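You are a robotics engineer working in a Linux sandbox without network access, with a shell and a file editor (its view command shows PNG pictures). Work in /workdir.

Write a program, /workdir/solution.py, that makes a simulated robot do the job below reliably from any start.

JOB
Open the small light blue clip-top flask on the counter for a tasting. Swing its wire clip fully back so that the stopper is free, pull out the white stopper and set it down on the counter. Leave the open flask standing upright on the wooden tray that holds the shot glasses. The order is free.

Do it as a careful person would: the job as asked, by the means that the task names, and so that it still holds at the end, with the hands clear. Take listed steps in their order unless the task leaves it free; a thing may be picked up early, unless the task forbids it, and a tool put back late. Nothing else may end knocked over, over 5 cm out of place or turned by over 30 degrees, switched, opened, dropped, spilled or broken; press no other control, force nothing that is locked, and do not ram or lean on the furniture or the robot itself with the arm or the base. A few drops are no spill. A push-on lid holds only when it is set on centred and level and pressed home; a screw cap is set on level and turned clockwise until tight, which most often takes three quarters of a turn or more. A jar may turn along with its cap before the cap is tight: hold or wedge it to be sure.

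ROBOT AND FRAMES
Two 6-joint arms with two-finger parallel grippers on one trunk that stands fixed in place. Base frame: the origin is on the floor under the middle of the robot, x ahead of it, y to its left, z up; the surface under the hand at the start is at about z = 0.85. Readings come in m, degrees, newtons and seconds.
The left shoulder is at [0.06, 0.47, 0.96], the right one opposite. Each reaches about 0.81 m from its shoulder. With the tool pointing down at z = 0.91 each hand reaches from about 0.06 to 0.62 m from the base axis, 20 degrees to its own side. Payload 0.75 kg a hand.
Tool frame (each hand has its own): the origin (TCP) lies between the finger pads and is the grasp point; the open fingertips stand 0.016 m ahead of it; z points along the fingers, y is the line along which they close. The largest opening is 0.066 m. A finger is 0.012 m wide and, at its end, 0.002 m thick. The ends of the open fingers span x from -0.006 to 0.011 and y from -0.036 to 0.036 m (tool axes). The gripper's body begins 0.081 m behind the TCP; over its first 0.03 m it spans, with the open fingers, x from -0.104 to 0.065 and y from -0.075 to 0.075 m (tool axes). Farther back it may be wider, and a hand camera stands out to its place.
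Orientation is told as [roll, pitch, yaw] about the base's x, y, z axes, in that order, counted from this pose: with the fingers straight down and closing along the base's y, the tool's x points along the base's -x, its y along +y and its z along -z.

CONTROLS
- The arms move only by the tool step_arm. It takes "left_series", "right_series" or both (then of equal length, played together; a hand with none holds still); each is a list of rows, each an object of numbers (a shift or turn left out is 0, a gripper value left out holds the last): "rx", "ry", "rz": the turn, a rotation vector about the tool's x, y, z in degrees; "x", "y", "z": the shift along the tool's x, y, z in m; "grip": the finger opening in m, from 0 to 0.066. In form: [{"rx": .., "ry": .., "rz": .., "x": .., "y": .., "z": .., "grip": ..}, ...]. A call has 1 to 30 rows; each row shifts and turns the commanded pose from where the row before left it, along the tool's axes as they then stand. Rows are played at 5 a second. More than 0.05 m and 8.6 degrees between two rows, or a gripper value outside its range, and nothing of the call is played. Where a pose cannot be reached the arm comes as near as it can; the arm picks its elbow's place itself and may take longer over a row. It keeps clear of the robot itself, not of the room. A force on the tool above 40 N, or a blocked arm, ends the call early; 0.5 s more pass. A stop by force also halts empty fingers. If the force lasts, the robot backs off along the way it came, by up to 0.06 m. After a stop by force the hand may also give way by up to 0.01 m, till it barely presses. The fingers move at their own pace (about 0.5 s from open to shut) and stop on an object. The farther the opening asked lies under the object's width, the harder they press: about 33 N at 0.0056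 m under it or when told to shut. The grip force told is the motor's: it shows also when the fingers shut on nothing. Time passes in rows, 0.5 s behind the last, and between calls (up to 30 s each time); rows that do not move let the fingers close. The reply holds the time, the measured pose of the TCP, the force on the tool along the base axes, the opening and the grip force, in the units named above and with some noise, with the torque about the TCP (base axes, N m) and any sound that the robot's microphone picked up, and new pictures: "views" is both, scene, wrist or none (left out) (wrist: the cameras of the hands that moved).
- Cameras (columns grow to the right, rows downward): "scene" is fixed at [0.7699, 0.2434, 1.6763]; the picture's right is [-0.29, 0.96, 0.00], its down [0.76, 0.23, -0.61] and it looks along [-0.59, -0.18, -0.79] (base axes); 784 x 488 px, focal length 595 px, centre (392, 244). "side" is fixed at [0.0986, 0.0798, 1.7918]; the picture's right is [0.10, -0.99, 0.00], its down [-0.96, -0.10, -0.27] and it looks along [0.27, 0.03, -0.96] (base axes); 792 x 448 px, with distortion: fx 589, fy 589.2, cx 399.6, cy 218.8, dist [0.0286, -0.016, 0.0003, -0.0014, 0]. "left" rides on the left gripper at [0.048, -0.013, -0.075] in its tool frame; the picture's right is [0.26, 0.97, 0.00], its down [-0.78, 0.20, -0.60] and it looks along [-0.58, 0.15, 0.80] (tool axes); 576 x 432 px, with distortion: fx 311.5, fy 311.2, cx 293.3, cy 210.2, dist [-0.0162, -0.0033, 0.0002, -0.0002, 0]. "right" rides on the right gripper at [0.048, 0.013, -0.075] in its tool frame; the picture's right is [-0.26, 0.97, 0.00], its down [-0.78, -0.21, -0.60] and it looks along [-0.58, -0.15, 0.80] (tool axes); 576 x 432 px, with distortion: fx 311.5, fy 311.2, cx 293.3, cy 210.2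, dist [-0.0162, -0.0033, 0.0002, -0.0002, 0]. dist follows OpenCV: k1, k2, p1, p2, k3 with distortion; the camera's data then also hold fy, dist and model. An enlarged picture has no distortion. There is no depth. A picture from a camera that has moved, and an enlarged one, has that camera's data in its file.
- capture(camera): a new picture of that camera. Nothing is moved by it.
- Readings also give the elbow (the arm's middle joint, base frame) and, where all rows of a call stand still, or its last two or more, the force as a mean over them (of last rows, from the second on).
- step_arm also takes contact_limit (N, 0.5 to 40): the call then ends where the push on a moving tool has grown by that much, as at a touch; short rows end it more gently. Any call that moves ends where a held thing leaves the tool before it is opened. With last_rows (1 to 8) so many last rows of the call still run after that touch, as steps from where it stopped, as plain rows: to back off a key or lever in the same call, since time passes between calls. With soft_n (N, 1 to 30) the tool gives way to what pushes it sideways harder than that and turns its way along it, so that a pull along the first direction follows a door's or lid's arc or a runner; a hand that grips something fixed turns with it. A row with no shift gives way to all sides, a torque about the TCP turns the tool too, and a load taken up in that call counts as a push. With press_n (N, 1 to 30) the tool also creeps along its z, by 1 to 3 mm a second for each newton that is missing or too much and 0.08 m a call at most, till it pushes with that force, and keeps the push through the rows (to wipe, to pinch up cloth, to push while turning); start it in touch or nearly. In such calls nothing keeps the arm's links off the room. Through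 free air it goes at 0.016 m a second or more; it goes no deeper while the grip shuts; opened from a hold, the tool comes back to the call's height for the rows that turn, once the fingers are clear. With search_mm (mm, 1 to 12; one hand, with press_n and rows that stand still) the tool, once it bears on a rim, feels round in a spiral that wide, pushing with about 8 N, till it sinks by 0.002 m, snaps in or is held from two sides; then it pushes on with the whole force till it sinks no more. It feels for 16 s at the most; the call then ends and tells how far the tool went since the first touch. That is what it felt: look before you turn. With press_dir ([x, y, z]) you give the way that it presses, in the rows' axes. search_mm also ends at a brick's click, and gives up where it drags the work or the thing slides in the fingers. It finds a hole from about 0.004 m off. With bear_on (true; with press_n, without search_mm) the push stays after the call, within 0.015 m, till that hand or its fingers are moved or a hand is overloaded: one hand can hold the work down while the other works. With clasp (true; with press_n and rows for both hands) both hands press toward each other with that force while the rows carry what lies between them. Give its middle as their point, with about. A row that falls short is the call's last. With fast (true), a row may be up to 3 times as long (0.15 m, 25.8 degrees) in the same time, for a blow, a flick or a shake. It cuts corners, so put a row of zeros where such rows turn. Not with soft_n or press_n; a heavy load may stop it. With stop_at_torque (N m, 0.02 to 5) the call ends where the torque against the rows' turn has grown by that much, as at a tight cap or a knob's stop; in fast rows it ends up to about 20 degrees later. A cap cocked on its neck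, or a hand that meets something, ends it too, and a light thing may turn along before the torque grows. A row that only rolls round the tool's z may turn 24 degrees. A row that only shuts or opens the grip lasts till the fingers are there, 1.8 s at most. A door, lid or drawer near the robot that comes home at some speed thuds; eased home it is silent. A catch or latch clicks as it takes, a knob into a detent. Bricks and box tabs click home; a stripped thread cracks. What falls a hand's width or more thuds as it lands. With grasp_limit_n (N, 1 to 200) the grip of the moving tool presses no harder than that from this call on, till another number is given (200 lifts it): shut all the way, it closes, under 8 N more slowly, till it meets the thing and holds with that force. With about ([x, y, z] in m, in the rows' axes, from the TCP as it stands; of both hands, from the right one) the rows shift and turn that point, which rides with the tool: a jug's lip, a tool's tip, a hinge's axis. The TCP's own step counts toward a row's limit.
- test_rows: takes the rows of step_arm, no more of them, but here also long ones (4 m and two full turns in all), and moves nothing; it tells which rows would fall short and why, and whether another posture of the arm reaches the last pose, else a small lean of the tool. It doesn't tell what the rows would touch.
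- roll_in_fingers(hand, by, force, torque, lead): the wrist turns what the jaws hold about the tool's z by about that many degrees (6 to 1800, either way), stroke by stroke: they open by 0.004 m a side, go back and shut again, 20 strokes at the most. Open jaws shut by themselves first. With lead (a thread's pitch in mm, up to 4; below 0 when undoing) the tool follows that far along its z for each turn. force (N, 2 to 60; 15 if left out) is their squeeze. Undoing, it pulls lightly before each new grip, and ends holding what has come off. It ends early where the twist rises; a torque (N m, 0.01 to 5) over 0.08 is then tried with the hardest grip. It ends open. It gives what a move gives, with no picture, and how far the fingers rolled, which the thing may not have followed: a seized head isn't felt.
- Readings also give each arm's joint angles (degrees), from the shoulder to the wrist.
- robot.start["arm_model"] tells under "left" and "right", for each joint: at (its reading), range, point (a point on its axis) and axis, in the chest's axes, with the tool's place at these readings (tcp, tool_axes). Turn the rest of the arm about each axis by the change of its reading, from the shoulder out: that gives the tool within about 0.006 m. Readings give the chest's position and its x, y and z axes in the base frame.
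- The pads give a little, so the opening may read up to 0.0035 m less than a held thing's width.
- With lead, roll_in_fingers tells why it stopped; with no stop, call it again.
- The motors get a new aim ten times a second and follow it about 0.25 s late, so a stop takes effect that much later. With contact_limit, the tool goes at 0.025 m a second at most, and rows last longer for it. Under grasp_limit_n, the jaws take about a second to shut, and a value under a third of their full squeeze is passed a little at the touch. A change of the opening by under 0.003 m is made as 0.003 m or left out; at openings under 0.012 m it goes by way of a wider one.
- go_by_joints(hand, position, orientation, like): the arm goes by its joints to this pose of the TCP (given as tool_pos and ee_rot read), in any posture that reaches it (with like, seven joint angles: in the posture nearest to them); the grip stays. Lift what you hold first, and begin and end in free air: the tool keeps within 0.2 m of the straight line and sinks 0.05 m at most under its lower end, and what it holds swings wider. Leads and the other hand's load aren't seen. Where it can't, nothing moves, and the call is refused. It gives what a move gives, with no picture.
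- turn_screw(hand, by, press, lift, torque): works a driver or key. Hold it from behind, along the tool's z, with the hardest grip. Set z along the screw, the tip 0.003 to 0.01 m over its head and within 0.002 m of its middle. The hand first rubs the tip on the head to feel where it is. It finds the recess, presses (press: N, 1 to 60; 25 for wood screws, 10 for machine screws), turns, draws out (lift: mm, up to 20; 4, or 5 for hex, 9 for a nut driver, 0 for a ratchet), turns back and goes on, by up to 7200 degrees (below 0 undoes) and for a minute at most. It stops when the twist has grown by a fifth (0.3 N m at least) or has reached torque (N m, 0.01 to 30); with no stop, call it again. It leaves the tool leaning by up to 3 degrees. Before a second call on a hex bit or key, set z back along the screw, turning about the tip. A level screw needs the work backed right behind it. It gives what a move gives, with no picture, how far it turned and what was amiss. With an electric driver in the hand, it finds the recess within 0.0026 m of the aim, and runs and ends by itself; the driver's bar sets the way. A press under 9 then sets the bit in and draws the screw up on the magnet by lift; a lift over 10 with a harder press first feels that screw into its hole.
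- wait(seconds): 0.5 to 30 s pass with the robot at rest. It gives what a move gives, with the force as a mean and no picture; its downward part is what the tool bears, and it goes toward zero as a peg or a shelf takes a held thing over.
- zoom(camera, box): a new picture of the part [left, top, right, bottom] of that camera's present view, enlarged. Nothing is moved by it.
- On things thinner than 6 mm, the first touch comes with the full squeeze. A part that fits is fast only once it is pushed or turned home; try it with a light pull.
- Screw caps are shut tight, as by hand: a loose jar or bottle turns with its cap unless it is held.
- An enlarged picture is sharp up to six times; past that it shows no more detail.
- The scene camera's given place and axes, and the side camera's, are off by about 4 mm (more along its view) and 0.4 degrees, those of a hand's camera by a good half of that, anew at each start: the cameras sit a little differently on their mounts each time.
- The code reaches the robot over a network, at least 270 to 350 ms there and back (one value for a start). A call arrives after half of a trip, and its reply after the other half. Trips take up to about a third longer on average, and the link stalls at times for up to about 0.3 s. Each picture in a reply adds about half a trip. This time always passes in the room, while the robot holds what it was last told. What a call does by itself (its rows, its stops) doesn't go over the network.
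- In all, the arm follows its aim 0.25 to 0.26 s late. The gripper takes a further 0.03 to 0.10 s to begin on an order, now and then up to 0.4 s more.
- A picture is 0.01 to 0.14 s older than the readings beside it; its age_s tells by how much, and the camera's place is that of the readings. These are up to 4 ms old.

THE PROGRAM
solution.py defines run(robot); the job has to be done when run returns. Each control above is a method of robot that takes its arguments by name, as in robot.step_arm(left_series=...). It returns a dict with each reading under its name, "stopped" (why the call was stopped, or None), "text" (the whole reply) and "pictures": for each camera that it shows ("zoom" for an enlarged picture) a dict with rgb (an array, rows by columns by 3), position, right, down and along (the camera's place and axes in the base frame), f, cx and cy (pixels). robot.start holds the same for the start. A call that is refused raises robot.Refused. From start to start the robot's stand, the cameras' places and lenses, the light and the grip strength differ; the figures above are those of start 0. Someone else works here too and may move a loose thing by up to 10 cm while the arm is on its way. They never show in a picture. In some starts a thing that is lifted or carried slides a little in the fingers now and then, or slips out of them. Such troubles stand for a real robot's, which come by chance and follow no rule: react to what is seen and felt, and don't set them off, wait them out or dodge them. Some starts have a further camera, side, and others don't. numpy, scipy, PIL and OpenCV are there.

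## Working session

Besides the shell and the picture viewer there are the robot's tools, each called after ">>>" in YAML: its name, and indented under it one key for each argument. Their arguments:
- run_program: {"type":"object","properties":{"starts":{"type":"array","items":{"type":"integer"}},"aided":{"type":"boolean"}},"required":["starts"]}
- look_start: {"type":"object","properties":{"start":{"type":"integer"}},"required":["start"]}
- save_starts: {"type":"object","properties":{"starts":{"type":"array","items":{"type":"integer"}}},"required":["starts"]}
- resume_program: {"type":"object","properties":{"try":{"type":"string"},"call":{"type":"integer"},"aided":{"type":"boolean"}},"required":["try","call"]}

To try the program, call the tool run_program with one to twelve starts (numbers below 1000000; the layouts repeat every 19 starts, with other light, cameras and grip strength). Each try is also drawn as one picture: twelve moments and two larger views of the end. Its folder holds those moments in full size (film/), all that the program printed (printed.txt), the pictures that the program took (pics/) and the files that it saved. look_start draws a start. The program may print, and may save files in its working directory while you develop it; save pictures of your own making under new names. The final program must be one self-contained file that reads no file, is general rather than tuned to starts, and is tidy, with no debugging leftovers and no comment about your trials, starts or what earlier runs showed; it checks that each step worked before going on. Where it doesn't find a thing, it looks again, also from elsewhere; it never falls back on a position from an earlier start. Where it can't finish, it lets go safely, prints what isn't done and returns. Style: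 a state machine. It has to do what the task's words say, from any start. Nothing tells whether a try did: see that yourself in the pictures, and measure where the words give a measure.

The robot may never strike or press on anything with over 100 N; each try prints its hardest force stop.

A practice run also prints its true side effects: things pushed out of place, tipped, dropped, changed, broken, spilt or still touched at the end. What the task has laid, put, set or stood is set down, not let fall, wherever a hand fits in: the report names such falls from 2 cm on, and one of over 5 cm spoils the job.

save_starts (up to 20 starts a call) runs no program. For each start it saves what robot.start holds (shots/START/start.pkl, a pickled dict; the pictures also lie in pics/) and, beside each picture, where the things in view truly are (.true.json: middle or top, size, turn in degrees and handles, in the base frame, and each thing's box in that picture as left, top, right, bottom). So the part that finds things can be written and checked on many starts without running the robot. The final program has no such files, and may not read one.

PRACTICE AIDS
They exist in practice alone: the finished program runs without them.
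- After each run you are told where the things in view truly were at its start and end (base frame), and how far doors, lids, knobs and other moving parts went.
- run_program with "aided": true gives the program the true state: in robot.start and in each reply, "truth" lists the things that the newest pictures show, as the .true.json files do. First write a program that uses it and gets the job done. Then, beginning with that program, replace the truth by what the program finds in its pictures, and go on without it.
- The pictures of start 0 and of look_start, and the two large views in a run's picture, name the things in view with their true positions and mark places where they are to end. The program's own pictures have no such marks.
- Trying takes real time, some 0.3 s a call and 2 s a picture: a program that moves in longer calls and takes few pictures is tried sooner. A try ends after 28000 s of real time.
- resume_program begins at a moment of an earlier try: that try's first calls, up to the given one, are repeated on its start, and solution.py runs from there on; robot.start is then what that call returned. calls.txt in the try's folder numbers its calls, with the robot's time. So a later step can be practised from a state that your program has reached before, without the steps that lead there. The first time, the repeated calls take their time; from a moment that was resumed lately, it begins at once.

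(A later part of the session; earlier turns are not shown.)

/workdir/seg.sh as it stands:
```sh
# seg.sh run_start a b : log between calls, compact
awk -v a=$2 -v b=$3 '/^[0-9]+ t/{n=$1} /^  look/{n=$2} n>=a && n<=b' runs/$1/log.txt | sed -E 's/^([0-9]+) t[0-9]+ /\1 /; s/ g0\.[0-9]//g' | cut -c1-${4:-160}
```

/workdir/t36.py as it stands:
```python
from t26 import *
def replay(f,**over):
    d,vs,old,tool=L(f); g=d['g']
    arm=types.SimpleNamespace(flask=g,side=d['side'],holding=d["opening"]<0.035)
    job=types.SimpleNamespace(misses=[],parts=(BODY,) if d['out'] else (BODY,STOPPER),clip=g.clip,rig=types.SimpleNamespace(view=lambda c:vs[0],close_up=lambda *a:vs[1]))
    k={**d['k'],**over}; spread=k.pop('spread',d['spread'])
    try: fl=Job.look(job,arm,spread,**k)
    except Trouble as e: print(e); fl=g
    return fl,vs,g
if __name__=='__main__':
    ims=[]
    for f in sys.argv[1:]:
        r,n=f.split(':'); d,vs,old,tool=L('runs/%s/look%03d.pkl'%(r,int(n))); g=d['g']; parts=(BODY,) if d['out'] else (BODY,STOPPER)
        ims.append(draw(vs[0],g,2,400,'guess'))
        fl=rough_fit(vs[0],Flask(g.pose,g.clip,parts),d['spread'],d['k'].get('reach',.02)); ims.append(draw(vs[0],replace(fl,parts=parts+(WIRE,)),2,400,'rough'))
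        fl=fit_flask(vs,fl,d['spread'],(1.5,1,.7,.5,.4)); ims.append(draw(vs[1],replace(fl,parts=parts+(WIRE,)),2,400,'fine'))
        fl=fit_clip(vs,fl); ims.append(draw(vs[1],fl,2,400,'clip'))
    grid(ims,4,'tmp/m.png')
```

```bash
cd /workdir && python3 t36.py 051_start77:33 051_start77:36 051_start77:133; sh seg.sh 051_start77 30 37 150
```

```text
30 R2 [302 -269 1110] j(116 31 66 -54) F[9 4 6] w40.0 | f[475 155 929] y-64 t1 c82.2 s[477 156 1001] 1 
31 R30 [449 75 1011] j(82 117 22 -124) F[2 3 5] w40.0 | f[475 155 929] y-64 t1 c82.3 s[477 156 1001] 1 
  look 33 r d [-41.3 17.1 -39.7] r [-3.8 1.9 -0.0] m 0 56 0 clip 84 tool [45.0 92.7 184.9] h-142
34 R6 [423 133 970] j(74 131 18 -135) F[-8 -16 4] w40.0 | f[475 155 929] y-64 t1 c82.3 s[477 156 1001] 1 
  look 36 r d [0.0 0.0 0.0] r [0.0 0.0 0.0] m 0 56 0 clip 84 tool [34.5 27.8 147.4] h-142
TROUBLE pull_stopper the right camera does not find the flask where it was
STATE recover call 36
37 L5 [474 163 954] j(120 124 26 -140) F[3 -1 -0] w26.7 g33.3 R5 [423 133 970] j(74 131 18 -135) F[-2 -3 -0] w40.0 | f[476 155 929] y-64 t1 c82.3 s[47
```

View /workdir/tmp/m.png

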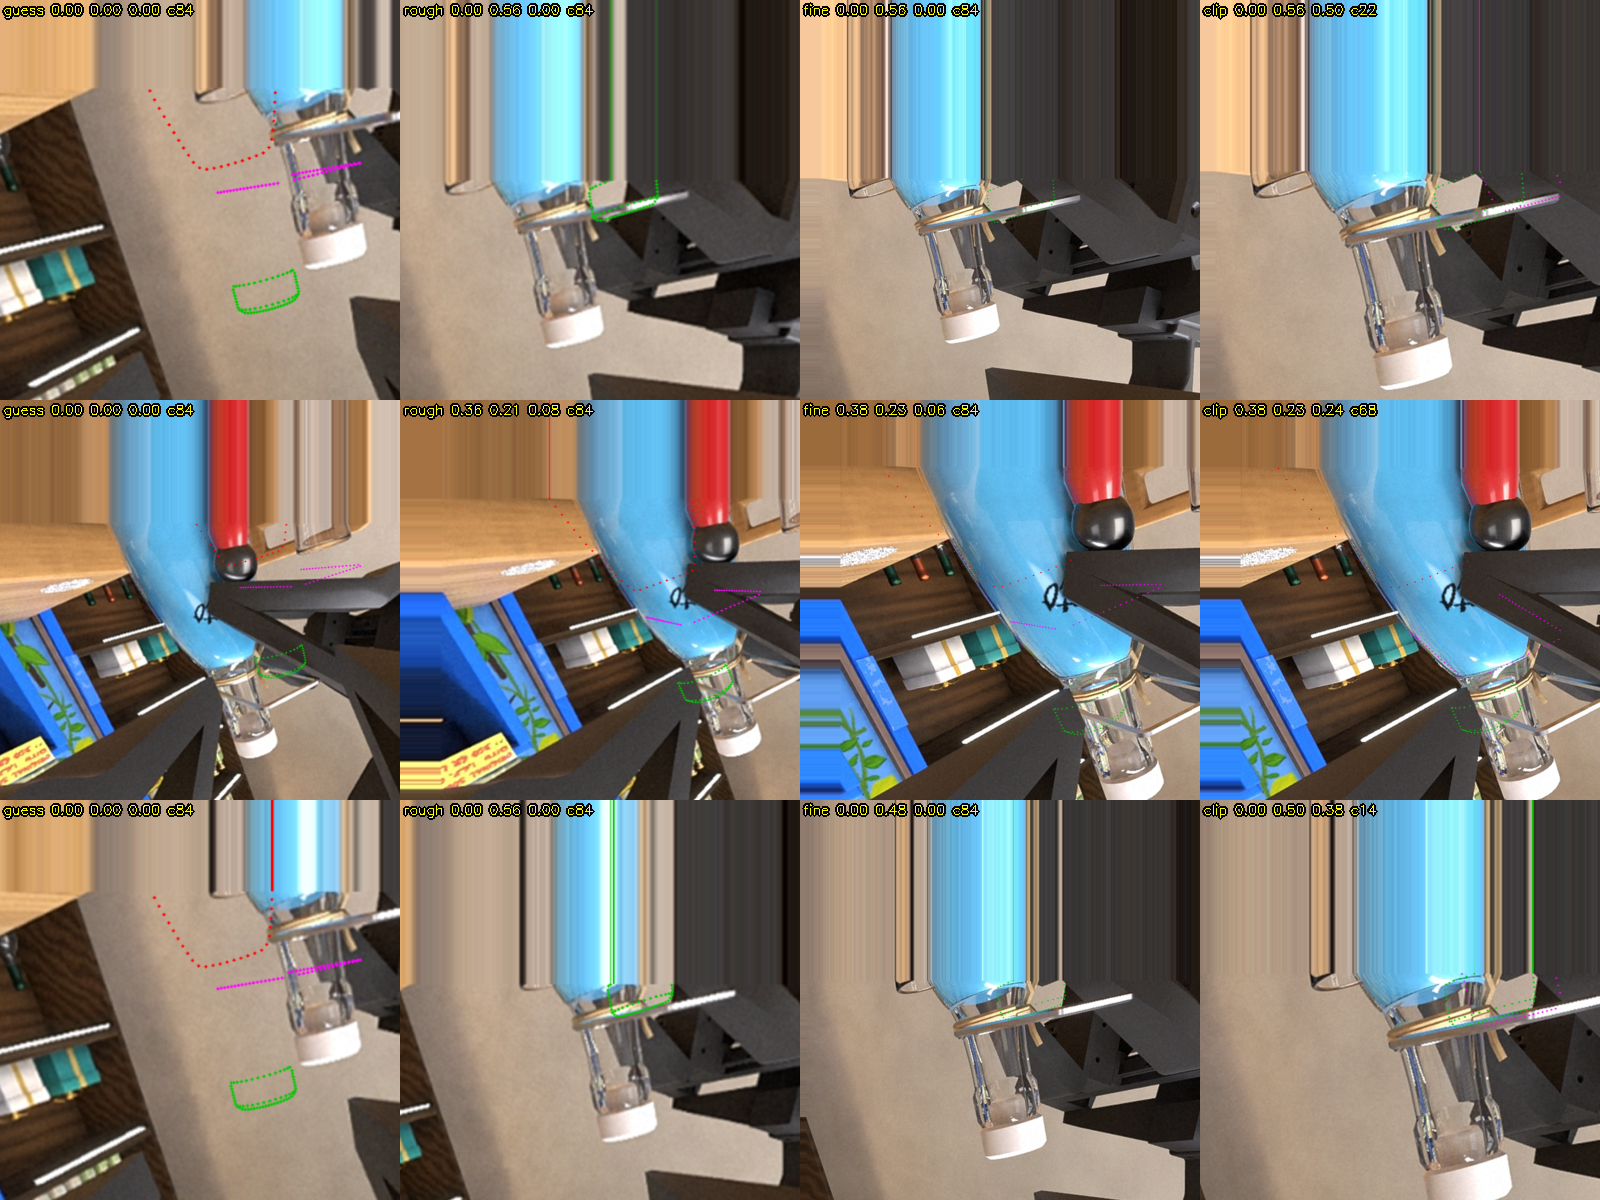

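```bash
cd /workdir && md5sum solution.py tmp/clean_2.py && cat src/[a-e]_*.py | md5sum && wc -l src/*.py && ls runs | tail -30
```

```text
dd392615b0621f98b14fc747c429d744  solution.py
dd392615b0621f98b14fc747c429d744  tmp/clean_2.py
dd392615b0621f98b14fc747c429d744  -
  111 src/a_head.py
  314 src/b_fit.py
  167 src/c_find.py
  269 src/d_arm.py
  665 src/e_job.py
 1526 total
047_start63
047_start64
047_start65
047_start66
047_start67
047_start68
047_start69
047_start70
047_start71
047_start72
048_start64
048_start68
048_start72
048_start73
048_start74
048_start75
049_start53
050_start76
050_start77
050_start78
050_start79
050_start80
050_start81
050_start82
050_start83
050_start84
050_start85
050_start86
050_start87
051_start77
```

```bash
cd /workdir && ls src && cat src/a_*.py src/b_*.py
```

```text
a_head.py
b_fit.py
c_find.py
d_arm.py
e_job.py
"""Opens the clip-top flask, leaves it standing on the tray and lays its stopper on the counter.

The left hand is the holder, the right hand the opener. The holder takes the flask by the neck while
the opener pushes the clip off its catch, then by the body while the opener swings the clip back.
The holder carries the flask to the tray, still stoppered so that it cannot spill, and steadies it
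there while the opener pulls the stopper. The arms' readings are too far off to be shared, so each
hand keeps its own estimate of the flask and works by its own camera.
"""
from collections import Counter
from contextlib import suppress
from dataclasses import dataclass, replace
from enum import Enum

import cv2
import numpy as np
from scipy.ndimage import gaussian_filter1d
from scipy.spatial.transform import Rotation

MM = 0.001
UP = np.array([0.0, 0.0, 1.0])
TOOL_DOWN = np.diag([-1.0, 1.0, -1.0])
COUNTER_Z = 0.85


# ---------------------------------------------------------------- geometry

def turn(vector):
    """Rotation matrix of a rotation vector given in degrees."""
    return Rotation.from_rotvec(vector, degrees=True).as_matrix()


def turn_of(matrix):
    """Rotation vector, in degrees, of a rotation matrix."""
    return Rotation.from_matrix(matrix).as_rotvec(degrees=True)


def norm(vector):
    return float(np.linalg.norm(vector))


def wrap(angle):
    return (angle + 180.0) % 360.0 - 180.0


def heading_of(vector):
    return float(np.degrees(np.arctan2(vector[1], vector[0])))


def level(heading):
    """Horizontal unit vector with this heading."""
    return np.array([np.cos(np.radians(heading)), np.sin(np.radians(heading)), 0.0])


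def aim(heading, dip):
    """Tool axes with the fingers along a heading, dipped below the horizontal, closing level."""
    return turn(heading * UP) @ turn([0.0, dip - 90.0, 0.0]) @ TOOL_DOWN


def righting(axis):
    """The least turn that makes this axis vertical."""
    normal = np.cross(axis, UP)
    return turn(normal / max(norm(normal), 1e-9) * np.degrees(np.arctan2(norm(normal), axis[2])))


@dataclass(frozen=True)
class Pose:
    """A rigid placement: origin p and axes R."""
    p: np.ndarray
    R: np.ndarray

    def __call__(self, points):
        return np.asarray(points, float) @ self.R.T + self.p

    def __matmul__(self, other):
        return Pose(self(other.p), self.R @ other.R)

    def inverse(self):
        return Pose(-self.p @ self.R, self.R.T)

    def shifted(self, shift):
        return Pose(self.p + shift, self.R)

    def turned(self, rotation, about):
        return Pose(about + rotation @ (self.p - about), rotation @ self.R)

    def backed(self, distance):
        """The pose drawn back along its own z."""
        return self.shifted(-distance * self.R[:, 2])

    def toward(self, other, share):
        return Pose(self.p + share * (other.p - self.p),
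                    self.R @ turn(share * turn_of(self.R.T @ other.R)))

    @property
    def heading(self):
        return heading_of(self.R[:, 0])

    @property
    def tilt(self):
        return float(np.degrees(np.arccos(np.clip(self.R[2, 2], -1.0, 1.0))))


def upright(x, y, z, heading):
    return Pose(np.array([x, y, z], float), turn(heading * UP))


def raised(pose, z):
    """The pose, lifted to this level if it lies lower."""
    return pose.shifted(max(z - pose.p[2], 0.0) * UP)


# ---------------------------------------------------------------- pictures

class View:
    """A picture freed of distortion, with its camera (x right, y down, z along the view)."""

    def __init__(self, picture, correction=0.0):
        self.f = picture["f"]
        self.centre = np.array([picture["cx"], picture["cy"]]) - 0.5
        self.rgb = np.ascontiguousarray(picture["rgb"], np.uint8)
        if "dist" in picture:
            plain = np.array([[self.f, 0, self.centre[0]], [0, self.f, self.centre[1]], [0, 0, 1]])
            lens = plain.copy()
            lens[1, 1] = picture.get("fy", self.f)
            maps = cv2.initUndistortRectifyMap(lens, np.array(picture["dist"], float), None, plain,
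                                               self.rgb.shape[1::-1], cv2.CV_32FC1)
            self.rgb = cv2.remap(self.rgb, *maps, cv2.INTER_CUBIC, borderMode=cv2.BORDER_REPLICATE)
        axes = np.array([picture["right"], picture["down"], picture["along"]], float).T
        self.camera = Pose(np.add(picture["position"], correction), Rotation.from_matrix(axes).as_matrix())
        self.size = np.array(self.rgb.shape[1::-1])
        self.tone = np.log(self.rgb.astype(np.float32) + 25.0)

    def depth(self, points):
        return (np.asarray(points) - self.camera.p) @ self.camera.R[:, 2]

    def project(self, points):
        local = (np.asarray(points) - self.camera.p) @ self.camera.R
        return self.centre + self.f * local[..., :2] / np.maximum(local[..., 2:], 0.01)

    def ray(self, pixel):
        direction = self.camera.R @ np.append((np.asarray(pixel) - self.centre) / self.f, 1.0)
        return direction / norm(direction)

    def at_height(self, pixel, z):
        """Where the ray through a pixel meets the level z."""
        direction = self.ray(pixel)
        return self.camera.p + direction * (z - self.camera.p[2]) / min(direction[2], -1e-3)

    def shows(self, pixels, margin=3.0):
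        return np.all((pixels >= margin) & (pixels <= self.size - 1 - margin), axis=-1)


def sample(image, pixels):
    """Interpolated values of an image on a grid of pixel positions."""
    return cv2.remap(image, np.asarray(pixels, np.float32), None, cv2.INTER_LINEAR,
                     borderMode=cv2.BORDER_REPLICATE)


# ---------------------------------------------------------------- the flask's shape
# Its frame: origin under the foot, z up, y along the clip's hinge; the clip swings toward +x,
# the side that bears the red charm.

PIVOT_Z = 114.0 * MM
CLIP_RADIUS = 37.7 * MM
CLIP_HALF_WIDTH = 13.0 * MM
CLIP_OPEN = 85.0
WIRE_RADIUS = 1.0 * MM
STOPPER_Z = 144.5 * MM
BODY, STOPPER, WIRE = range(3)


def rings(*sections):
    """Points on elliptic sections given as (z, half depth, half width) in mm."""
    around = np.linspace(0.0, 2.0 * np.pi, 48, endpoint=False)
    return MM * np.vstack([np.c_[x * np.cos(around), y * np.sin(around), np.full(48, z)]
                           for z, x, y in sections])


BODY_POINTS = rings((9.5, 11.6, 16.8), (20, 11.9, 19.7), (30, 12.1, 21.8), (40, 12.2, 23.2),
                    (50, 12.3, 24.0), (60, 12.3, 24.0), (70, 12.2, 23.1), (80, 12.1, 21.2),
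                    (90, 11.9, 18.3), (100, 11.5, 14.2), (105, 11.1, 11.6), (107, 9.8, 10.0))
STOPPER_POINTS = rings((140.3, 9.8, 9.8), (147.6, 9.8, 9.8), (149.0, 8.4, 8.4))


def clip_point(angle, radius, side):
    """A point of the clip in the flask's frame; side runs from -1 to 1 across it."""
    angle = np.radians(angle)
    return np.stack(np.broadcast_arrays(radius * np.sin(angle), side * CLIP_HALF_WIDTH,
                                        PIVOT_Z + radius * np.cos(angle)), -1)


@dataclass(frozen=True)
class Flask:
    """Where the flask is, the state of its parts, and how well each part matched a picture."""
    pose: Pose
    clip: float = 0.0
    parts: tuple = (BODY, STOPPER, WIRE)
    match: tuple = (0.0, 0.0, 0.0)

    @property
    def top(self):
        return self.pose(STOPPER_Z * UP)

    @property
    def score(self):
        return sum(self.match[part] for part in self.parts)

    @property
    def seen(self):
        top = self.match[STOPPER] + 0.4 * self.match[WIRE] * (WIRE in self.parts)
        return self.match[BODY] > 0.45 or (STOPPER in self.parts and top > 0.38)


def best_of(fits):
    return max(fits, key=lambda fit: fit.score)


def outline(view, pose, cloud, count):
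    """Evenly spaced points on a convex part's silhouette, and the outward normals in the picture."""
    pixels = view.project(pose(cloud))
    hull = cv2.convexHull(pixels.astype(np.float32), returnPoints=False)[:, 0]
    after = np.roll(hull, -1)
    sight = pose.inverse()(view.camera.p) - cloud[hull]
    sight /= np.linalg.norm(sight, axis=1, keepdims=True)
    lengths = np.linalg.norm(np.cross(cloud[after] - cloud[hull], sight), axis=1) + 1e-9
    ends = np.cumsum(lengths)
    places = (np.arange(count) + 0.5) / count * ends[-1]
    edge = np.searchsorted(ends, places)
    share = ((ends[edge] - places) / lengths[edge])[:, None]
    points = share * cloud[hull[edge]] + (1.0 - share) * cloud[after[edge]]
    return points, normals_of(pixels[after[edge]] - pixels[hull[edge]])


def normals_of(tangents):
    return tangents[:, ::-1] * [1.0, -1.0] / (np.linalg.norm(tangents, axis=1, keepdims=True) + 1e-9)


def wire_line(view, flask):
    """Points on the middle of the clip's wire, but for those that are seen end-on or lie behind the neck."""
    radii = np.linspace(0.008, CLIP_RADIUS - 0.003, 18)
    stretches = (clip_point(flask.clip, radii, -1.0), clip_point(flask.clip, radii, 1.0),
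                 clip_point(flask.clip, CLIP_RADIUS, np.linspace(-0.8, 0.8, 16)))
    points, normals = [], []
    for line in stretches:
        ends = flask.pose(line[[0, -1]])
        run = np.diff(view.project(ends), axis=0)
        if norm(run) * view.depth(ends[0]) / view.f > 0.25 * norm(ends[1] - ends[0]):
            points.append(line)
            normals.append(np.repeat(normals_of(run), len(line), axis=0))
    points, normals = np.vstack(points), np.vstack(normals)
    sight = flask.pose.inverse()(view.camera.p) - points
    share = -(points * sight)[:, :2].sum(axis=1) / (sight[:, :2] ** 2).sum(axis=1)
    nearest = points + np.maximum(share, 0.0)[:, None] * sight
    seen = (np.hypot(nearest[:, 0], nearest[:, 1]) > 10.0 * MM) | (nearest[:, 2] > 149.0 * MM)
    return points[seen], normals[seen]


def stopper_line(view, pose):
    """The silhouette of the stopper's head, with the near halves of its lower rim and of its top face's rim."""
    points, normals = outline(view, pose, STOPPER_POINTS, 60)
    upper = points[:, 2] > STOPPER_POINTS[0, 2] + 0.5 * MM
    facing = turn((heading_of(pose.inverse()(view.camera.p)) + np.linspace(-70.0, 70.0, 14))[:, None] * UP)
    rims = [facing @ point for point in (STOPPER_POINTS[0], STOPPER_POINTS[48])]
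    return (np.vstack([points[upper], *rims]),
            np.vstack([normals[upper], *(-normals_of(np.gradient(view.project(pose(rim)), axis=0)) for rim in rims)]))


def part_line(view, flask, part):
    if part == BODY:
        return outline(view, flask.pose, BODY_POINTS, 110)
    return stopper_line(view, flask.pose) if part == STOPPER else wire_line(view, flask)


def edge_evidence(view, places, normals, part, reach):
    """How much the picture looks like this part's edge, from 0 to 1, along each normal.

    Gives the offsets (m), the evidence for each place and offset, and pixels per metre.
    """
    scale = view.f / np.maximum(view.depth(places), 0.02)
    step = WIRE_RADIUS / 6.0
    pad = 18
    offsets = step * np.arange(-int(reach / step) - pad, int(reach / step) + pad + 1)
    across = normals * scale[:, None]
    along = across[:, ::-1] * [1.0, -1.0]
    grid = view.project(places)[:, None] + offsets[:, None] * across[:, None]
    tone = np.mean([sample(view.tone, grid + side * MM * along[:, None])
                    for side in (-0.8, -0.4, 0.0, 0.4, 0.8)], axis=0)
    blur = max(0.35 * MM if part == BODY else 0.2 * MM, 0.7 / np.median(scale)) / step
    slope = gaussian_filter1d(tone, blur, axis=1, order=1) * blur * 2.5
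    if part == BODY:
        evidence = saturated(slope[..., 0] - slope[..., 1], 0.09)
    elif part == STOPPER:
        inside = np.roll(whiteness(gaussian_filter1d(tone, blur, axis=1)), int(2.0 * blur + 2.0), axis=1)
        evidence = saturated(-slope[..., 1:].mean(axis=2), 0.08) * inside
    else:
        colour = slope - slope.mean(axis=2, keepdims=True)
        power = (slope ** 2).mean(axis=2) + 6.0 * (colour ** 2).mean(axis=2)
        edge = power / (power + 0.5 * gaussian_filter1d(power, 2.5 * blur, axis=1) + 0.06 ** 2)
        grey = greyness(gaussian_filter1d(tone, 4.0, axis=1))
        evidence = np.roll(edge, 6, axis=1) * np.roll(edge, -6, axis=1) * np.sqrt(grey)
    evidence *= view.shows(grid)
    return offsets[pad:-pad], evidence[:, pad:-pad], scale


def saturated(value, half):
    value = np.maximum(value, 0.0)
    return value ** 2 / (value ** 2 + half ** 2)


def greyness(tone):
    return 1.0 / (1.0 + (np.ptp(tone, axis=-1) / 0.4) ** 4)


def whiteness(tone):
    return np.clip((tone.min(axis=-1) - 4.6) / 0.7, 0.0, 1.0) / (1.0 + (np.ptp(tone, axis=-1) / 0.3) ** 4)


def varied(flask, change, about):
    """The flask shifted (mm) and turned (degrees) about a point, with its clip swung on (degrees)."""
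    pose = flask.pose.turned(turn(change[3:6]), about).shifted(change[:3] * MM)
    return replace(flask, pose=pose, clip=flask.clip + change[6])


def matched(views, flask):
    """The flask with the mean evidence that the views give for each part."""
    match = []
    for part in (BODY, STOPPER, WIRE):
        found = [np.zeros(3)]
        for view in views:
            points, normals = part_line(view, flask, part)
            places = flask.pose(points)
            evidence = edge_evidence(view, places, normals, part, 0.6 * MM if part == BODY else 0.35 * MM)[1]
            found.append(evidence.max(axis=1)[view.shows(view.project(places))])
        match.append(float(np.concatenate(found).mean()))
    return replace(flask, match=tuple(match))


def fit_flask(views, guess, spread, blurs=(2.5, 2.0, 1.5, 1.0, 0.8, 0.6, 0.5, 0.4)):
    """Draws the model onto the edges in the views.

    spread is the guess's uncertainty, in the terms of varied(); blurs are the search widths in mm.
    """
    about = guess.pose(0.1 * UP)
    change = np.zeros(7)
    prior = np.diag(1.0 / np.maximum(spread, 1e-3) ** 2)
    for blur in blurs:
        flask = varied(guess, change, about)
        hinge, pivot = flask.pose.R[:, 1], flask.pose(PIVOT_Z * UP)
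        slopes, evidences, noises, widths = [], [], [], []
        for view in views:
            for part in flask.parts:
                points, normals = part_line(view, flask, part)
                places = flask.pose(points)
                offsets, evidence, scale = edge_evidence(view, places, normals, part, 3.5 * blur * MM)
                arms = places - about - change[:3] * MM
                motions = ([np.tile(axis * MM, (len(places), 1)) for axis in np.eye(3)]
                           + [np.radians(np.cross(axis, arms)) for axis in np.eye(3)]
                           + [np.radians(np.cross(hinge, places - pivot)) * (part == WIRE)])
                moved = view.project(places + 0.1 * np.array(motions)) - view.project(places)
                slopes.append((10.0 * (moved * normals).sum(axis=2) / scale / MM).T)
                evidences.append(evidence ** 3)
                noises.append(np.hypot(1.6 if part == BODY else 0.7, 2.0 / scale / MM))
                widths.append(np.full((len(places), 1), min(blur, 1.5) if part == STOPPER else blur))
        slope, evidence, noise = np.vstack(slopes), np.vstack(evidences), np.concatenate(noises)
        step = np.zeros(7)
        for _ in range(5):
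            weight = evidence * np.exp(-0.5 * ((offsets / MM - (slope @ step)[:, None]) / np.vstack(widths)) ** 2)
            total = weight.sum(axis=1)
            wanted = weight @ offsets / MM / (total + 1e-9)
            weighted = slope.T * total / (total + 0.15) / (noise ** 2 + (2.0 * blur) ** 2)
            step = np.linalg.solve(weighted @ slope + prior, weighted @ wanted - prior @ change)
        change = change + step
    return matched(views, varied(guess, change, about))


def blueness(view):
    """How much each pixel has the flask's light blue, from 0 to 1."""
    red, green, blue = np.moveaxis(cv2.GaussianBlur(view.tone, (0, 0), 0.8), 2, 0)
    return (np.clip((green - red - 0.02) / 0.06, 0, 1)
            * np.clip((1.2 * (green - red) + 0.07 - (blue - green)) / 0.05, 0, 1)
            * np.clip((0.36 - (blue - green)) / 0.06, 0, 1) * np.clip((blue - green + 0.04) / 0.04, 0, 1))


def slid_onto_colours(view, guess, reach):
    """The guess shifted across the view, by up to reach, to where it best covers blue and white."""
    scale = view.f / view.depth(guess.pose(PIVOT_Z * UP))
    shrink = min(1.0, 1.0 / MM / scale)
    pad = int(reach * scale * shrink)
    layers = [(BODY_POINTS, blueness(view))] + [(STOPPER_POINTS, 2.0 * whiteness(view.tone))] * (STOPPER in guess.parts)
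    score = 0.0
    for cloud, colour in layers:
        colour = cv2.resize(colour, None, fx=shrink, fy=shrink, interpolation=cv2.INTER_AREA)
        hull = cv2.convexHull((view.project(guess.pose(cloud)) * shrink + pad).astype(np.int32))
        inside = cv2.fillConvexPoly(np.zeros(np.add(colour.shape, 2 * pad), np.float32), hull, 1.0)
        pattern = 2.0 * inside - cv2.dilate(inside, np.ones((9, 9), np.uint8))
        score += cv2.matchTemplate(pattern, colour, cv2.TM_CCORR)
        score -= cv2.matchTemplate(inside, np.full_like(colour, 0.3), cv2.TM_CCORR)
    shift = (pad - np.array(cv2.minMaxLoc(score)[3])) / shrink / scale
    return replace(guess, pose=guess.pose.shifted(view.camera.R[:, :2] @ shift))


def rough_fit(view, guess, spread, reach):
    """The best fit from the guess itself and from several starts up to reach across the view."""
    sight = view.ray(view.project(guess.pose(PIVOT_Z * UP)))
    fits = [fit_flask([view], guess, spread)]
    for depth in np.array([-1.2, 0.0, 1.2]) * spread[0] * MM:
        start = slid_onto_colours(view, replace(guess, pose=guess.pose.shifted(depth * sight)), reach)
        fits += [fit_flask([view], replace(start, pose=start.pose.backed(drop * MM)), spread) for drop in (-3, 0, 3)]
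    return best_of(fits)


def fit_clip(views, flask):
    """The flask with its clip sought over the whole travel; in doubt it has not gone back toward shut."""
    loose = np.array([1.5, 1.5, 1.5, 2.0, 0.3, 5.0, 4.0])
    wires = [fit_flask(views, replace(flask, clip=angle, parts=(WIRE,)), loose, (2.0, 1.4, 1.0, 0.6))
             for angle in np.linspace(0.0, CLIP_OPEN + 5.0, 16)]
    fits = []
    for wire in sorted(wires, key=lambda fit: fit.match[WIRE])[-3:] + [flask]:
        for swing in (-12.0, -6.0, 0.0, 6.0, 12.0) if wire is flask and flask.clip > 45.0 else (-6.0, 0.0, 6.0):
            start = Flask(flask.pose @ upright(0.0, 0.0, 0.0, swing), np.clip(wire.clip, 0.0, CLIP_OPEN),
                          flask.parts + (WIRE,))
            fits.append(fit_flask(views, start, np.array([3.0, 3.0, 3.0, 1.5, 1.5, 3.0, 2.0])))
    return max(fits, key=lambda fit: fit.score + 2.0 * fit.match[WIRE] - 0.4 * (fit.clip < flask.clip - 20.0))
```

```bash
cd /workdir && cat src/c_*.py src/d_*.py
```

```text
# ---------------------------------------------------------------- finding things

CELL = 2.0 * MM
COUNTER = np.stack(np.meshgrid(np.arange(0.1, 0.9, CELL), np.arange(-0.6, 0.7, CELL), [COUNTER_Z],
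                               indexing="ij"), -1)[:, :, 0]
TRAY_HALF = np.array([0.114, 0.164])
TRAY_RIMS = (0.040, 0.048)
TRAY_FLOOR = 0.009
TRAY_HEIGHT = 0.062
CHARM_POINTS = MM * np.array([[15.0, y, z] for y in (-8.0, -6.0, -4.0) for z in (46.0, 52.0, 58.0, 64.0)])
LYING = Pose(MM * np.array([-58.0, 0.0, 14.0]), turn([0.0, 90.0, 0.0]))
HALF_ROUND = upright(0.0, 0.0, 0.0, 180.0)
# Silhouettes of the open fingers for a camera on the tool's +y side.
FINGER_OUTLINES = MM * np.array([[[14.1, 41, -8], [9.1, 33, 13.9], [-1.5, 33, 14.9], [-3.7, 33, -10]],
                                 [[-9.2, -33, -10], [-3.4, -33, 18], [7.2, -33, 17.9], [13.2, -41, -8]]])


def mount_error(view, tool):
    """How far a hand's camera sits from its given place, in tool axes, told by the open fingers."""
    side = np.sign(tool.inverse()(view.camera.p)[1])
    edges = np.array([np.linspace(a, b, 14)[1:-1] for finger in FINGER_OUTLINES * [1.0, side, 1.0]
                      for a, b in zip(finger, finger[1:])])
    outward = -side * normals_of(np.gradient(view.project(tool(edges)), axis=1).reshape(-1, 2))
    cube = np.stack(np.meshgrid(*[np.linspace(-1.0, 1.0, 15)] * 3), -1).reshape(-1, 1, 3)
    error = np.zeros(3)
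    for span, blur in ((9.0 * MM, 3.0), (3.0 * MM, 1.5), (1.0 * MM, 1.0)):
        red = cv2.GaussianBlur(view.rgb[..., 0].astype(np.float32), (0, 0), blur)
        pixels = view.project(tool(edges.reshape(-1, 3) - error - span * cube))
        contrast = (sample(red, pixels + blur * outward) - sample(red, pixels - blur * outward)).mean(axis=1)
        error = error + span * cube[contrast.argmax(), 0]
    return error if contrast.max() > 15.0 else np.zeros(3)


def seen_at(view, image, points):
    """Values of a one-channel image at a grid of places; 0 where the view does not show them."""
    pixels = view.project(points)
    return sample(image.astype(np.float32), pixels) * (view.shows(pixels) & (view.depth(points) > 0.03))


def best_cell(score):
    return COUNTER[np.unravel_index(score.argmax(), score.shape)]


def standing_map(view):
    """For each cell of the counter, how much the view looks as if the flask stood there."""
    blue = blueness(view)
    aside = np.cross(COUNTER - view.camera.p, UP)
    aside /= np.linalg.norm(aside, axis=2, keepdims=True) + 1e-9
    inside, around = ([seen_at(view, blue, COUNTER + MM * (z * UP + way * width * aside))
                       for z in heights for way in (-1.0, 1.0)]
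                      for width, heights in ((7.0, (20, 38, 56, 74, 92)), (34.0, (20, 56, 92, 130))))
    return cv2.GaussianBlur(np.mean(inside, axis=0) - 1.5 * np.mean(around, axis=0), (0, 0), 2.0)


def standing_fit(view, guess, headings=range(0, 360, 30)):
    """The best fit of a flask that stands near the guess, with about one of these headings."""
    spread = np.array([15.0, 15.0, 0.5, 0.5, 0.5, 20.0, 1.0])
    fits = []
    for heading in headings:
        start = slid_onto_colours(view, replace(guess, pose=upright(*guess.pose.p, heading)), 0.04)
        shift = view.at_height(view.project(start.top), guess.top[2]) - start.top
        fits.append(fit_flask([view], replace(start, pose=start.pose.shifted(shift)), spread))
    return best_of(fits)


def fallen_map(view):
    """For each cell of the counter, how much the view looks as if the flask lay there."""
    blue = seen_at(view, blueness(view), COUNTER + LYING.p[2] * UP)
    return cv2.GaussianBlur(blue, (0, 0), 0.012 / CELL) - 2.0 * cv2.GaussianBlur(blue, (0, 0), 0.06 / CELL)


def fallen_fit(view, guess):
    """The best fit of a flask that lies with its middle near the guess's foot, with any heading."""
    spread = np.array([12.0, 12.0, 5.0, 6.0, 6.0, 20.0, 1.0])
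    starts = (replace(guess, pose=upright(*guess.pose.p, heading) @ LYING) for heading in range(0, 360, 30))
    return best_of(fit_flask([view], slid_onto_colours(view, start, 0.03), spread) for start in starts)


def charm_way(view, pose):
    """A vector toward the flask's side with the red charm; the longer, the more clearly the view tells it."""
    red, green, blue = np.moveaxis(cv2.GaussianBlur(view.tone, (0, 0), 1.0), 2, 0)
    slack = int(2.0 * MM * view.f / view.depth(pose.p)) + 1
    redness = cv2.dilate(saturated(red - 2.0 * green + blue - 0.15, 0.12), np.ones((2 * slack + 1,) * 2, np.uint8))
    body = cv2.convexHull(view.project(pose(BODY_POINTS)).astype(np.float32))
    way = np.zeros(3)
    for frame in (pose, pose @ HALF_ROUND):
        pixels = view.project(frame(CHARM_POINTS))
        covered = np.array([cv2.pointPolygonTest(body, tuple(pixel), False) > 0 for pixel in pixels])
        shown = view.shows(pixels) & ~(covered & (frame.inverse()(view.camera.p)[0] < 0.0))
        way += frame.R[:, 0] * np.mean(shown * (sample(redness, pixels[None])[0] - 0.3))
    return way


def facing(flask, way):
    """The flask, turned half round if its +x does not point this way."""
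    return flask if flask.pose.R[:, 0] @ way >= 0.0 else replace(flask, pose=flask.pose @ HALF_ROUND)


def woodness(view):
    """How much each pixel has the colour of wood, from 0 to 1."""
    red, green, blue = np.moveaxis(cv2.GaussianBlur(view.tone, (0, 0), 1.0), 2, 0)
    return np.clip((red - green - 0.02) / 0.06, 0, 1) * np.clip((green - blue - 0.06) / 0.08, 0, 1)


def stopper_map(view, z):
    """For each cell at this level, how much the view shows a small pale thing there with wood all round it."""
    places = COUNTER + (z - COUNTER_Z) * UP
    ring = cv2.circle(np.zeros((27, 27), np.uint8), (13, 13), 13, 1)
    light, grey, wood = (cv2.GaussianBlur(seen_at(view, image, places), (0, 0), 0.003 / CELL)
                         for image in (view.tone.min(axis=2), greyness(view.tone), woodness(view)))
    wood_around = np.clip(2.0 * cv2.filter2D(wood, -1, ring / ring.sum()) - 0.6, 0, 1)
    return (light - cv2.dilate(light, ring)) * grey * wood_around


def find_stopper(views, near, reach):
    """The place, level with a point and within reach of it, where the views show the stopper; or None."""
    scores = np.maximum([stopper_map(view, near[2]) for view in views], 0.0)
    score = (scores.max(axis=0) + scores.min(axis=0)) * (np.linalg.norm(COUNTER - near, axis=2) < reach)
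    return np.append(best_cell(score)[:2], near[2]) if score.max() > 0.2 else None


def edge_map(view, height):
    """The edges on wood as seen from above, in complex numbers: strength, and twice the normal's heading."""
    places = COUNTER + height * UP
    tone = cv2.GaussianBlur(sample(view.tone[..., 1], view.project(places)), (0, 0), 0.8)
    slope = np.gradient(tone, axis=0) + 1j * np.gradient(tone, axis=1)
    wood = cv2.erode(seen_at(view, woodness(view), places), np.ones((7, 7), np.uint8))
    return wood * saturated(np.abs(slope), 0.035) * np.exp(2j * np.angle(slope))


def find_tray(views, last=None):
    """The pose of the rectangle of wooden walls that the views show best, in doubt near the last one; or None."""
    edges = [sum(edge_map(view, height) for view in views) for height in TRAY_RIMS]
    steps = CELL * np.arange(-120, 121)
    offsets = np.stack(np.meshgrid(steps, steps, indexing="ij"), -1)
    found = []
    for heading in range(-90, 90, 3):
        beyond = np.abs(offsets @ turn(heading * UP)[:2, :2]) - TRAY_HALF
        walls = []
        for axis in (0, 1):
            across = (edges[axis] * np.exp(-2j * np.radians(heading + 90.0 * axis))).real.astype(np.float32)
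            narrow, wide = (np.exp(-0.5 * (beyond[..., axis] / width) ** 2) * (beyond[..., 1 - axis] < 0.0)
                            for width in (0.011, 0.025))
            walls.append(cv2.filter2D(across, -1, narrow / narrow.sum() - 0.7 * wide / wide.sum()))
        score = np.sqrt(np.maximum(walls[0], 0.0) * np.maximum(walls[1], 0.0))
        score *= (score > 0.09) * (1.0 + 0.4 * (np.linalg.norm(COUNTER - last.p, axis=2) < 0.008) if last else 1.0)
        found.append((upright(*best_cell(score), heading), score.max()))
    tray, score = max(found, key=lambda entry: entry[1])
    return tray if score > 0.0 else None


def beyond_tray(tray, places):
    """How far places lie outside the tray's walls; negative inside."""
    return (np.abs(tray.inverse()(places)[..., :2]) - TRAY_HALF).max(axis=-1)


def free_spot(views, wish, allowed):
    """The allowed cell of the counter nearest to the wish that some view shows as bare wood."""
    clutters = []
    for view in views:
        clutter = np.abs(edge_map(view, 0.0)) ** 3 + 1.0 - seen_at(view, np.minimum(3.0 * woodness(view), 1.0), COUNTER)
        clutters.append(cv2.GaussianBlur(clutter, (0, 0), 0.006 / CELL))
    clutter = cv2.GaussianBlur(np.min(clutters, axis=0), (0, 0), 0.02 / CELL)
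    distance = np.linalg.norm((COUNTER - wish)[..., :2], axis=2)
    return best_cell(allowed * 10.0 - clutter - 2.0 * distance)


# ---------------------------------------------------------------- arms

WIDE_OPEN = 0.066
# How far the tool trails its goal when it presses lightly or firmly.
LIGHT_TOUCH, FIRM_TOUCH = 0.004, 0.0065
# Elbow angles under which an arm moves unevenly, and under which it is too stretched to work.
EASY_BEND, LEAST_BEND = 63.0, 47.0


class Trouble(Exception):
    """A step did not work."""


class Chain:
    """Kinematics of one arm, from the robot's own description."""

    def __init__(self, start, side):
        model = start["arm_model"][side]
        chest = np.array(start["chest position"])
        self.rest = np.array(model["at"])
        self.limits = np.array(model["range"]).T
        self.points = np.array(model["point"]) + chest
        self.axes = np.array(model["axis"])
        self.shoulder = self.points[1]
        self.tool = Pose(np.array(model["tcp"]) + chest,
                         Rotation.from_matrix(np.array(model["tool_axes"]).T).as_matrix())

    def forward(self, joints):
        """The tool's pose and Jacobian."""
        link = Pose(np.zeros(3), np.eye(3))
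        points, axes = [], []
        for rotation, point, axis in zip(turn(self.axes * (joints - self.rest)[:, None]), self.points, self.axes):
            points.append(link(point))
            axes.append(link.R @ axis)
            link = link @ Pose(point - rotation @ point, rotation)
        tool = link @ self.tool
        return tool, np.hstack([np.cross(axes, tool.p - np.array(points)), axes]).T

    def pose(self, joints):
        return self.forward(joints)[0]

    def solve(self, goal, joints):
        """Joint angles for a pose, sought from the given ones, and what is left of the distance."""
        weights = np.array([1.0, 1.0, 1.0, 0.2, 0.2, 0.2])
        for _ in range(60):
            tool, jacobian = self.forward(joints)
            miss = np.append(goal.p - tool.p, np.radians(turn_of(goal.R @ tool.R.T))) * weights
            if norm(miss) < 3e-5:
                break
            jacobian = jacobian * weights[:, None]
            damping = np.eye(6) * (1e-5 + 0.1 * miss @ miss)
            step = np.degrees(jacobian.T @ np.linalg.solve(jacobian @ jacobian.T + damping, miss))
            joints = np.clip(joints + step * min(1.0, 20.0 / np.abs(step).max()), *self.limits)
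        return joints, norm(miss)

    def posture(self, goal):
        """Joint angles for a pose with the forearm least twisted; None where it is out of reach."""
        seeds = (np.append(self.rest[:4], [0.0, 60.0, roll]) for roll in (0.0, -120.0, 120.0))
        found = [joints for joints, miss in (self.solve(goal, seed) for seed in seeds) if miss < 0.001]
        return min(found, key=lambda joints: abs(joints[4]) + 360.0 * (joints[5] < 0.0), default=None)

    def reach(self, places):
        """How far out from the shoulder places lie, as seen from above."""
        return np.linalg.norm((places - self.shoulder)[..., :2], axis=-1)

    def bend(self, goal):
        """The elbow's angle at a pose; 0 where it is out of reach."""
        joints = self.posture(goal)
        return 0.0 if joints is None else joints[3]


class Arm:
    """One arm. Poses are in the terms of its own readings; commands make up for sag, friction and load."""

    # Degrees by which a joint trails its command: a fixed part, and a part per metre of the wrist's reach.
    SAG = np.array([[0.0, 0.0, 0.0, -0.43, 0.25, 0.0, 0.0], [0.0, -2.9, 0.0, 0.0, 0.0, 0.0, 0.0]])
    FRICTION = np.array([[0.12, 0.32, 0.0, 0.37, 0.1, 0.18, 0.14], [0.0, 1.86, 0.0, 0.0, 0.0, 0.0, 0.0]])
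    STIFFNESS = np.array([157.0, 300.0, 1.0, 400.0, 100.0, 120.0, 40.0])
    MOST_TRIM = 0.4

    def __init__(self, rig, side):
        start = rig.robot.start
        self.rig, self.side = rig, side
        self.chain = Chain(start, side)
        self.read(start)
        self.stay()
        self.command, self.trim = self.pose, np.zeros(7)
        self.mount = mount_error(View(start["pictures"][side]), self.pose)
        self.flask = None

    def read(self, reply):
        rotation = Rotation.from_euler("xyz", reply[self.side + "_ee_rot"], degrees=True)
        self.pose = Pose(np.array(reply[self.side + "_tool_pos"]), rotation.as_matrix() @ TOOL_DOWN)
        self.joints = self.chain.solve(self.pose, np.array(reply[self.side + "_joint angles"]))[0]
        self.opening = reply[self.side + "_gripper_width"]
        self.squeeze = reply[self.side + "_grasp_force"]

    @property
    def holding(self):
        return self.squeeze > 12.0 and 0.008 < self.opening < 0.056

    @property
    def outward(self):
        return level(heading_of(self.pose.p - self.chain.shoulder))

    def go(self, goal, roll_first=False):
        """Goes to a pose by the joints; the rows that follow then start from a known command."""
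        final = self.chain.posture(goal)
        if final is None:
            raise Trouble(f"the {self.side} arm does not reach {np.round(goal.p, 2)}")
        for joints in [np.append(self.joints[:6], final[6])] * roll_first + [final]:
            self.stay()
            self.goal, self.goal_joints = self.chain.pose(joints), joints
            self.rig.take_in(self.send_goal(), [self])

    def send_goal(self):
        command = self.chain.pose(self.goal_joints + self.lead())
        angles = Rotation.from_matrix(command.R @ TOOL_DOWN).as_euler("xyz", degrees=True)
        reply = self.rig.robot.go_by_joints(hand=self.side, position=command.p.tolist(),
                                            orientation=angles.tolist(), like=self.goal_joints.tolist())
        self.command = command
        return reply

    def restart(self):
        """Gives the arm a known command again after a stop, leaving it where it is."""
        self.stay()
        self.command = self.chain.pose(self.joints + self.lead())
        with suppress(self.rig.robot.Refused):
            self.read(self.send_goal())

    def stay(self):
        """Makes the present pose the goal, with no push and no lead against friction."""
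        self.goal, self.goal_joints = self.pose, self.joints
        self.way, self.force = np.zeros(7), np.zeros(3)

    def lead(self):
        """How far the command has to lie beyond the goal, in degrees of each joint."""
        wrist = self.goal.backed(0.2).p - self.chain.shoulder
        jacobian = self.chain.forward(self.goal_joints)[1]
        return ([1.0, norm(wrist[:2])] @ (self.SAG + self.FRICTION * self.way) + self.trim
                + np.degrees(self.force @ jacobian[:3] / self.STIFFNESS))

    def rows(self, path, stride=0.048):
        """Rows that lead through a list of joint angles while the tool presses with self.force."""
        rows = []
        for joints in path:
            self.way = np.clip(self.way + (joints - self.goal_joints) / 0.03, -1.0, 1.0)
            self.goal, self.goal_joints = self.chain.pose(joints), joints
            start, end = self.command, self.chain.pose(joints + self.lead())
            parts = 1 + int(max(norm(end.p - start.p) / stride, norm(turn_of(start.R.T @ end.R)) / 8.4))
            for part in range(parts):
                command = start.toward(end, (part + 1) / parts)
                step = self.command.inverse() @ command
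                rows.append(dict(zip(("x", "y", "z", "rx", "ry", "rz"), np.append(step.p, turn_of(step.R)).tolist())))
                self.command = command
        return rows

    def bearing(self, force):
        """Rows that bring the tool's push to this force while it stays in place."""
        self.force = force
        return self.rows([self.goal_joints], stride=0.005)

    def line(self, goals, speed):
        """Joint angles along straight lines from the present goal through these poses."""
        path, start, joints = [], self.goal, self.goal_joints
        for goal in goals:
            count = 1 + int(max(norm(goal.p - start.p), 0.003 * norm(turn_of(start.R.T @ goal.R))) / (0.2 * speed))
            for index in range(count):
                joints, miss = self.chain.solve(start.toward(goal, (index + 1) / count), joints)
                if miss > 0.003:
                    raise Trouble(f"the {self.side} arm does not reach {np.round(goal.p, 2)}")
                path.append(joints)
            start = goal
        return path

    def push(self, *goals, speed=0.03):
        """Moves on from the last goal, with no correction: for work in contact."""
        self.rig.play({self: self.rows(self.line(goals, speed))})

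    def move(self, *goals, speed=0.08, within=np.inf):
        """Moves through free air, and makes up what is missing until the tool is that near."""
        for _ in range(3):
            self.stay()
            self.push(*goals, speed=speed)
            self.trim = np.clip(self.trim + 0.4 * (self.goal_joints - self.joints), -self.MOST_TRIM, self.MOST_TRIM)
            if norm(self.pose.p - self.goal.p) < within:
                break
            goals = goals[-1:]

    def feel(self, *goals):
        """Moves through these poses one by one; tells whether the tool got through without being held up."""
        for goal in goals:
            self.push(goal)
            if norm(self.pose.p - goal.p) > 0.011:
                return False
        return True

    def touch_down(self, depth, lag=FIRM_TOUCH):
        """Goes down in small steps until the tool is held up by that lag; tells whether it was within that depth."""
        self.stay()
        for _ in range(int((depth + lag) / 0.003) + 1):
            self.push(self.goal.shifted(-0.003 * UP))
            if self.pose.p[2] - self.goal.p[2] > lag:
                return True
        return False

    def grip(self, opening, force=200.0):
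        self.rig.play({self: [{"grip": float(min(opening, WIDE_OPEN))}]}, grasp_limit_n=force)

    def grasp(self):
        """Closes gently, then firmly; tells whether the fingers hold something."""
        for force in (8.0, 200.0):
            with suppress(Trouble):
                self.grip(0.0, force)
        return self.holding

    def let_go(self, slack=0.008):
        """Opens by a little and draws back before it opens wide, so that no finger drags at what it held."""
        self.rig.relax(self)
        self.grip(self.opening + slack)
        self.move(self.pose.backed(0.02).shifted(-0.002 * UP), speed=0.03)
        self.grip(WIDE_OPEN)


class Rig:
    """The robot's arms and cameras."""

    def __init__(self, robot):
        self.robot = robot
        self.arms = {side: Arm(self, side) for side in ("left", "right")}
        self.fixed = [camera for camera in ("scene", "side") if camera in robot.start["pictures"]]

    def play(self, series, **options):
        """Plays the rows of one arm, or of both together, and lets them come to rest."""
        count = 1 + max(map(len, series.values()))
        series = {arm: rows + [{"x": 0.0}] * (count - len(rows)) for arm, rows in series.items()}
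        for first in range(0, count, 30):
            batch = {arm.side + "_series": rows[first:first + 30] for arm, rows in series.items()}
            self.take_in(self.robot.step_arm(**batch, **options), series)

    def take_in(self, reply, moved):
        """Takes the readings from the reply to a move of these arms."""
        for arm in self.arms.values():
            arm.read(reply)
        if reply["stopped"]:
            for arm in moved:
                arm.restart()
            raise Trouble(reply["stopped"])

    def relax(self, *arms):
        """Eases off whatever these arms press with, leaving them where they are."""
        for arm in arms:
            arm.stay()
        self.play({arm: arm.bearing(np.zeros(3)) for arm in arms})

    def view(self, camera, box=None):
        """A new picture of a camera, or of a part of its view."""
        reply = self.robot.capture(camera=camera) if box is None else self.robot.zoom(camera=camera, box=box)
        picture = reply["pictures"][camera if box is None else "zoom"]
        arm = self.arms.get(camera)
        return View(picture, arm.pose.R @ arm.mount if arm else 0.0)

    def close_up(self, camera, view, point, radius):
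        """An enlarged picture of what lies within a radius of a point in the camera's present view."""
        half = np.clip(radius * view.f / max(view.depth(point), 0.02), 20.0, view.size[1] / 2.0)
        centre = np.clip(view.project(point), half, view.size - half)
        return self.view(camera, [int(edge) for edge in (*(centre - half), *(centre + half))])
```

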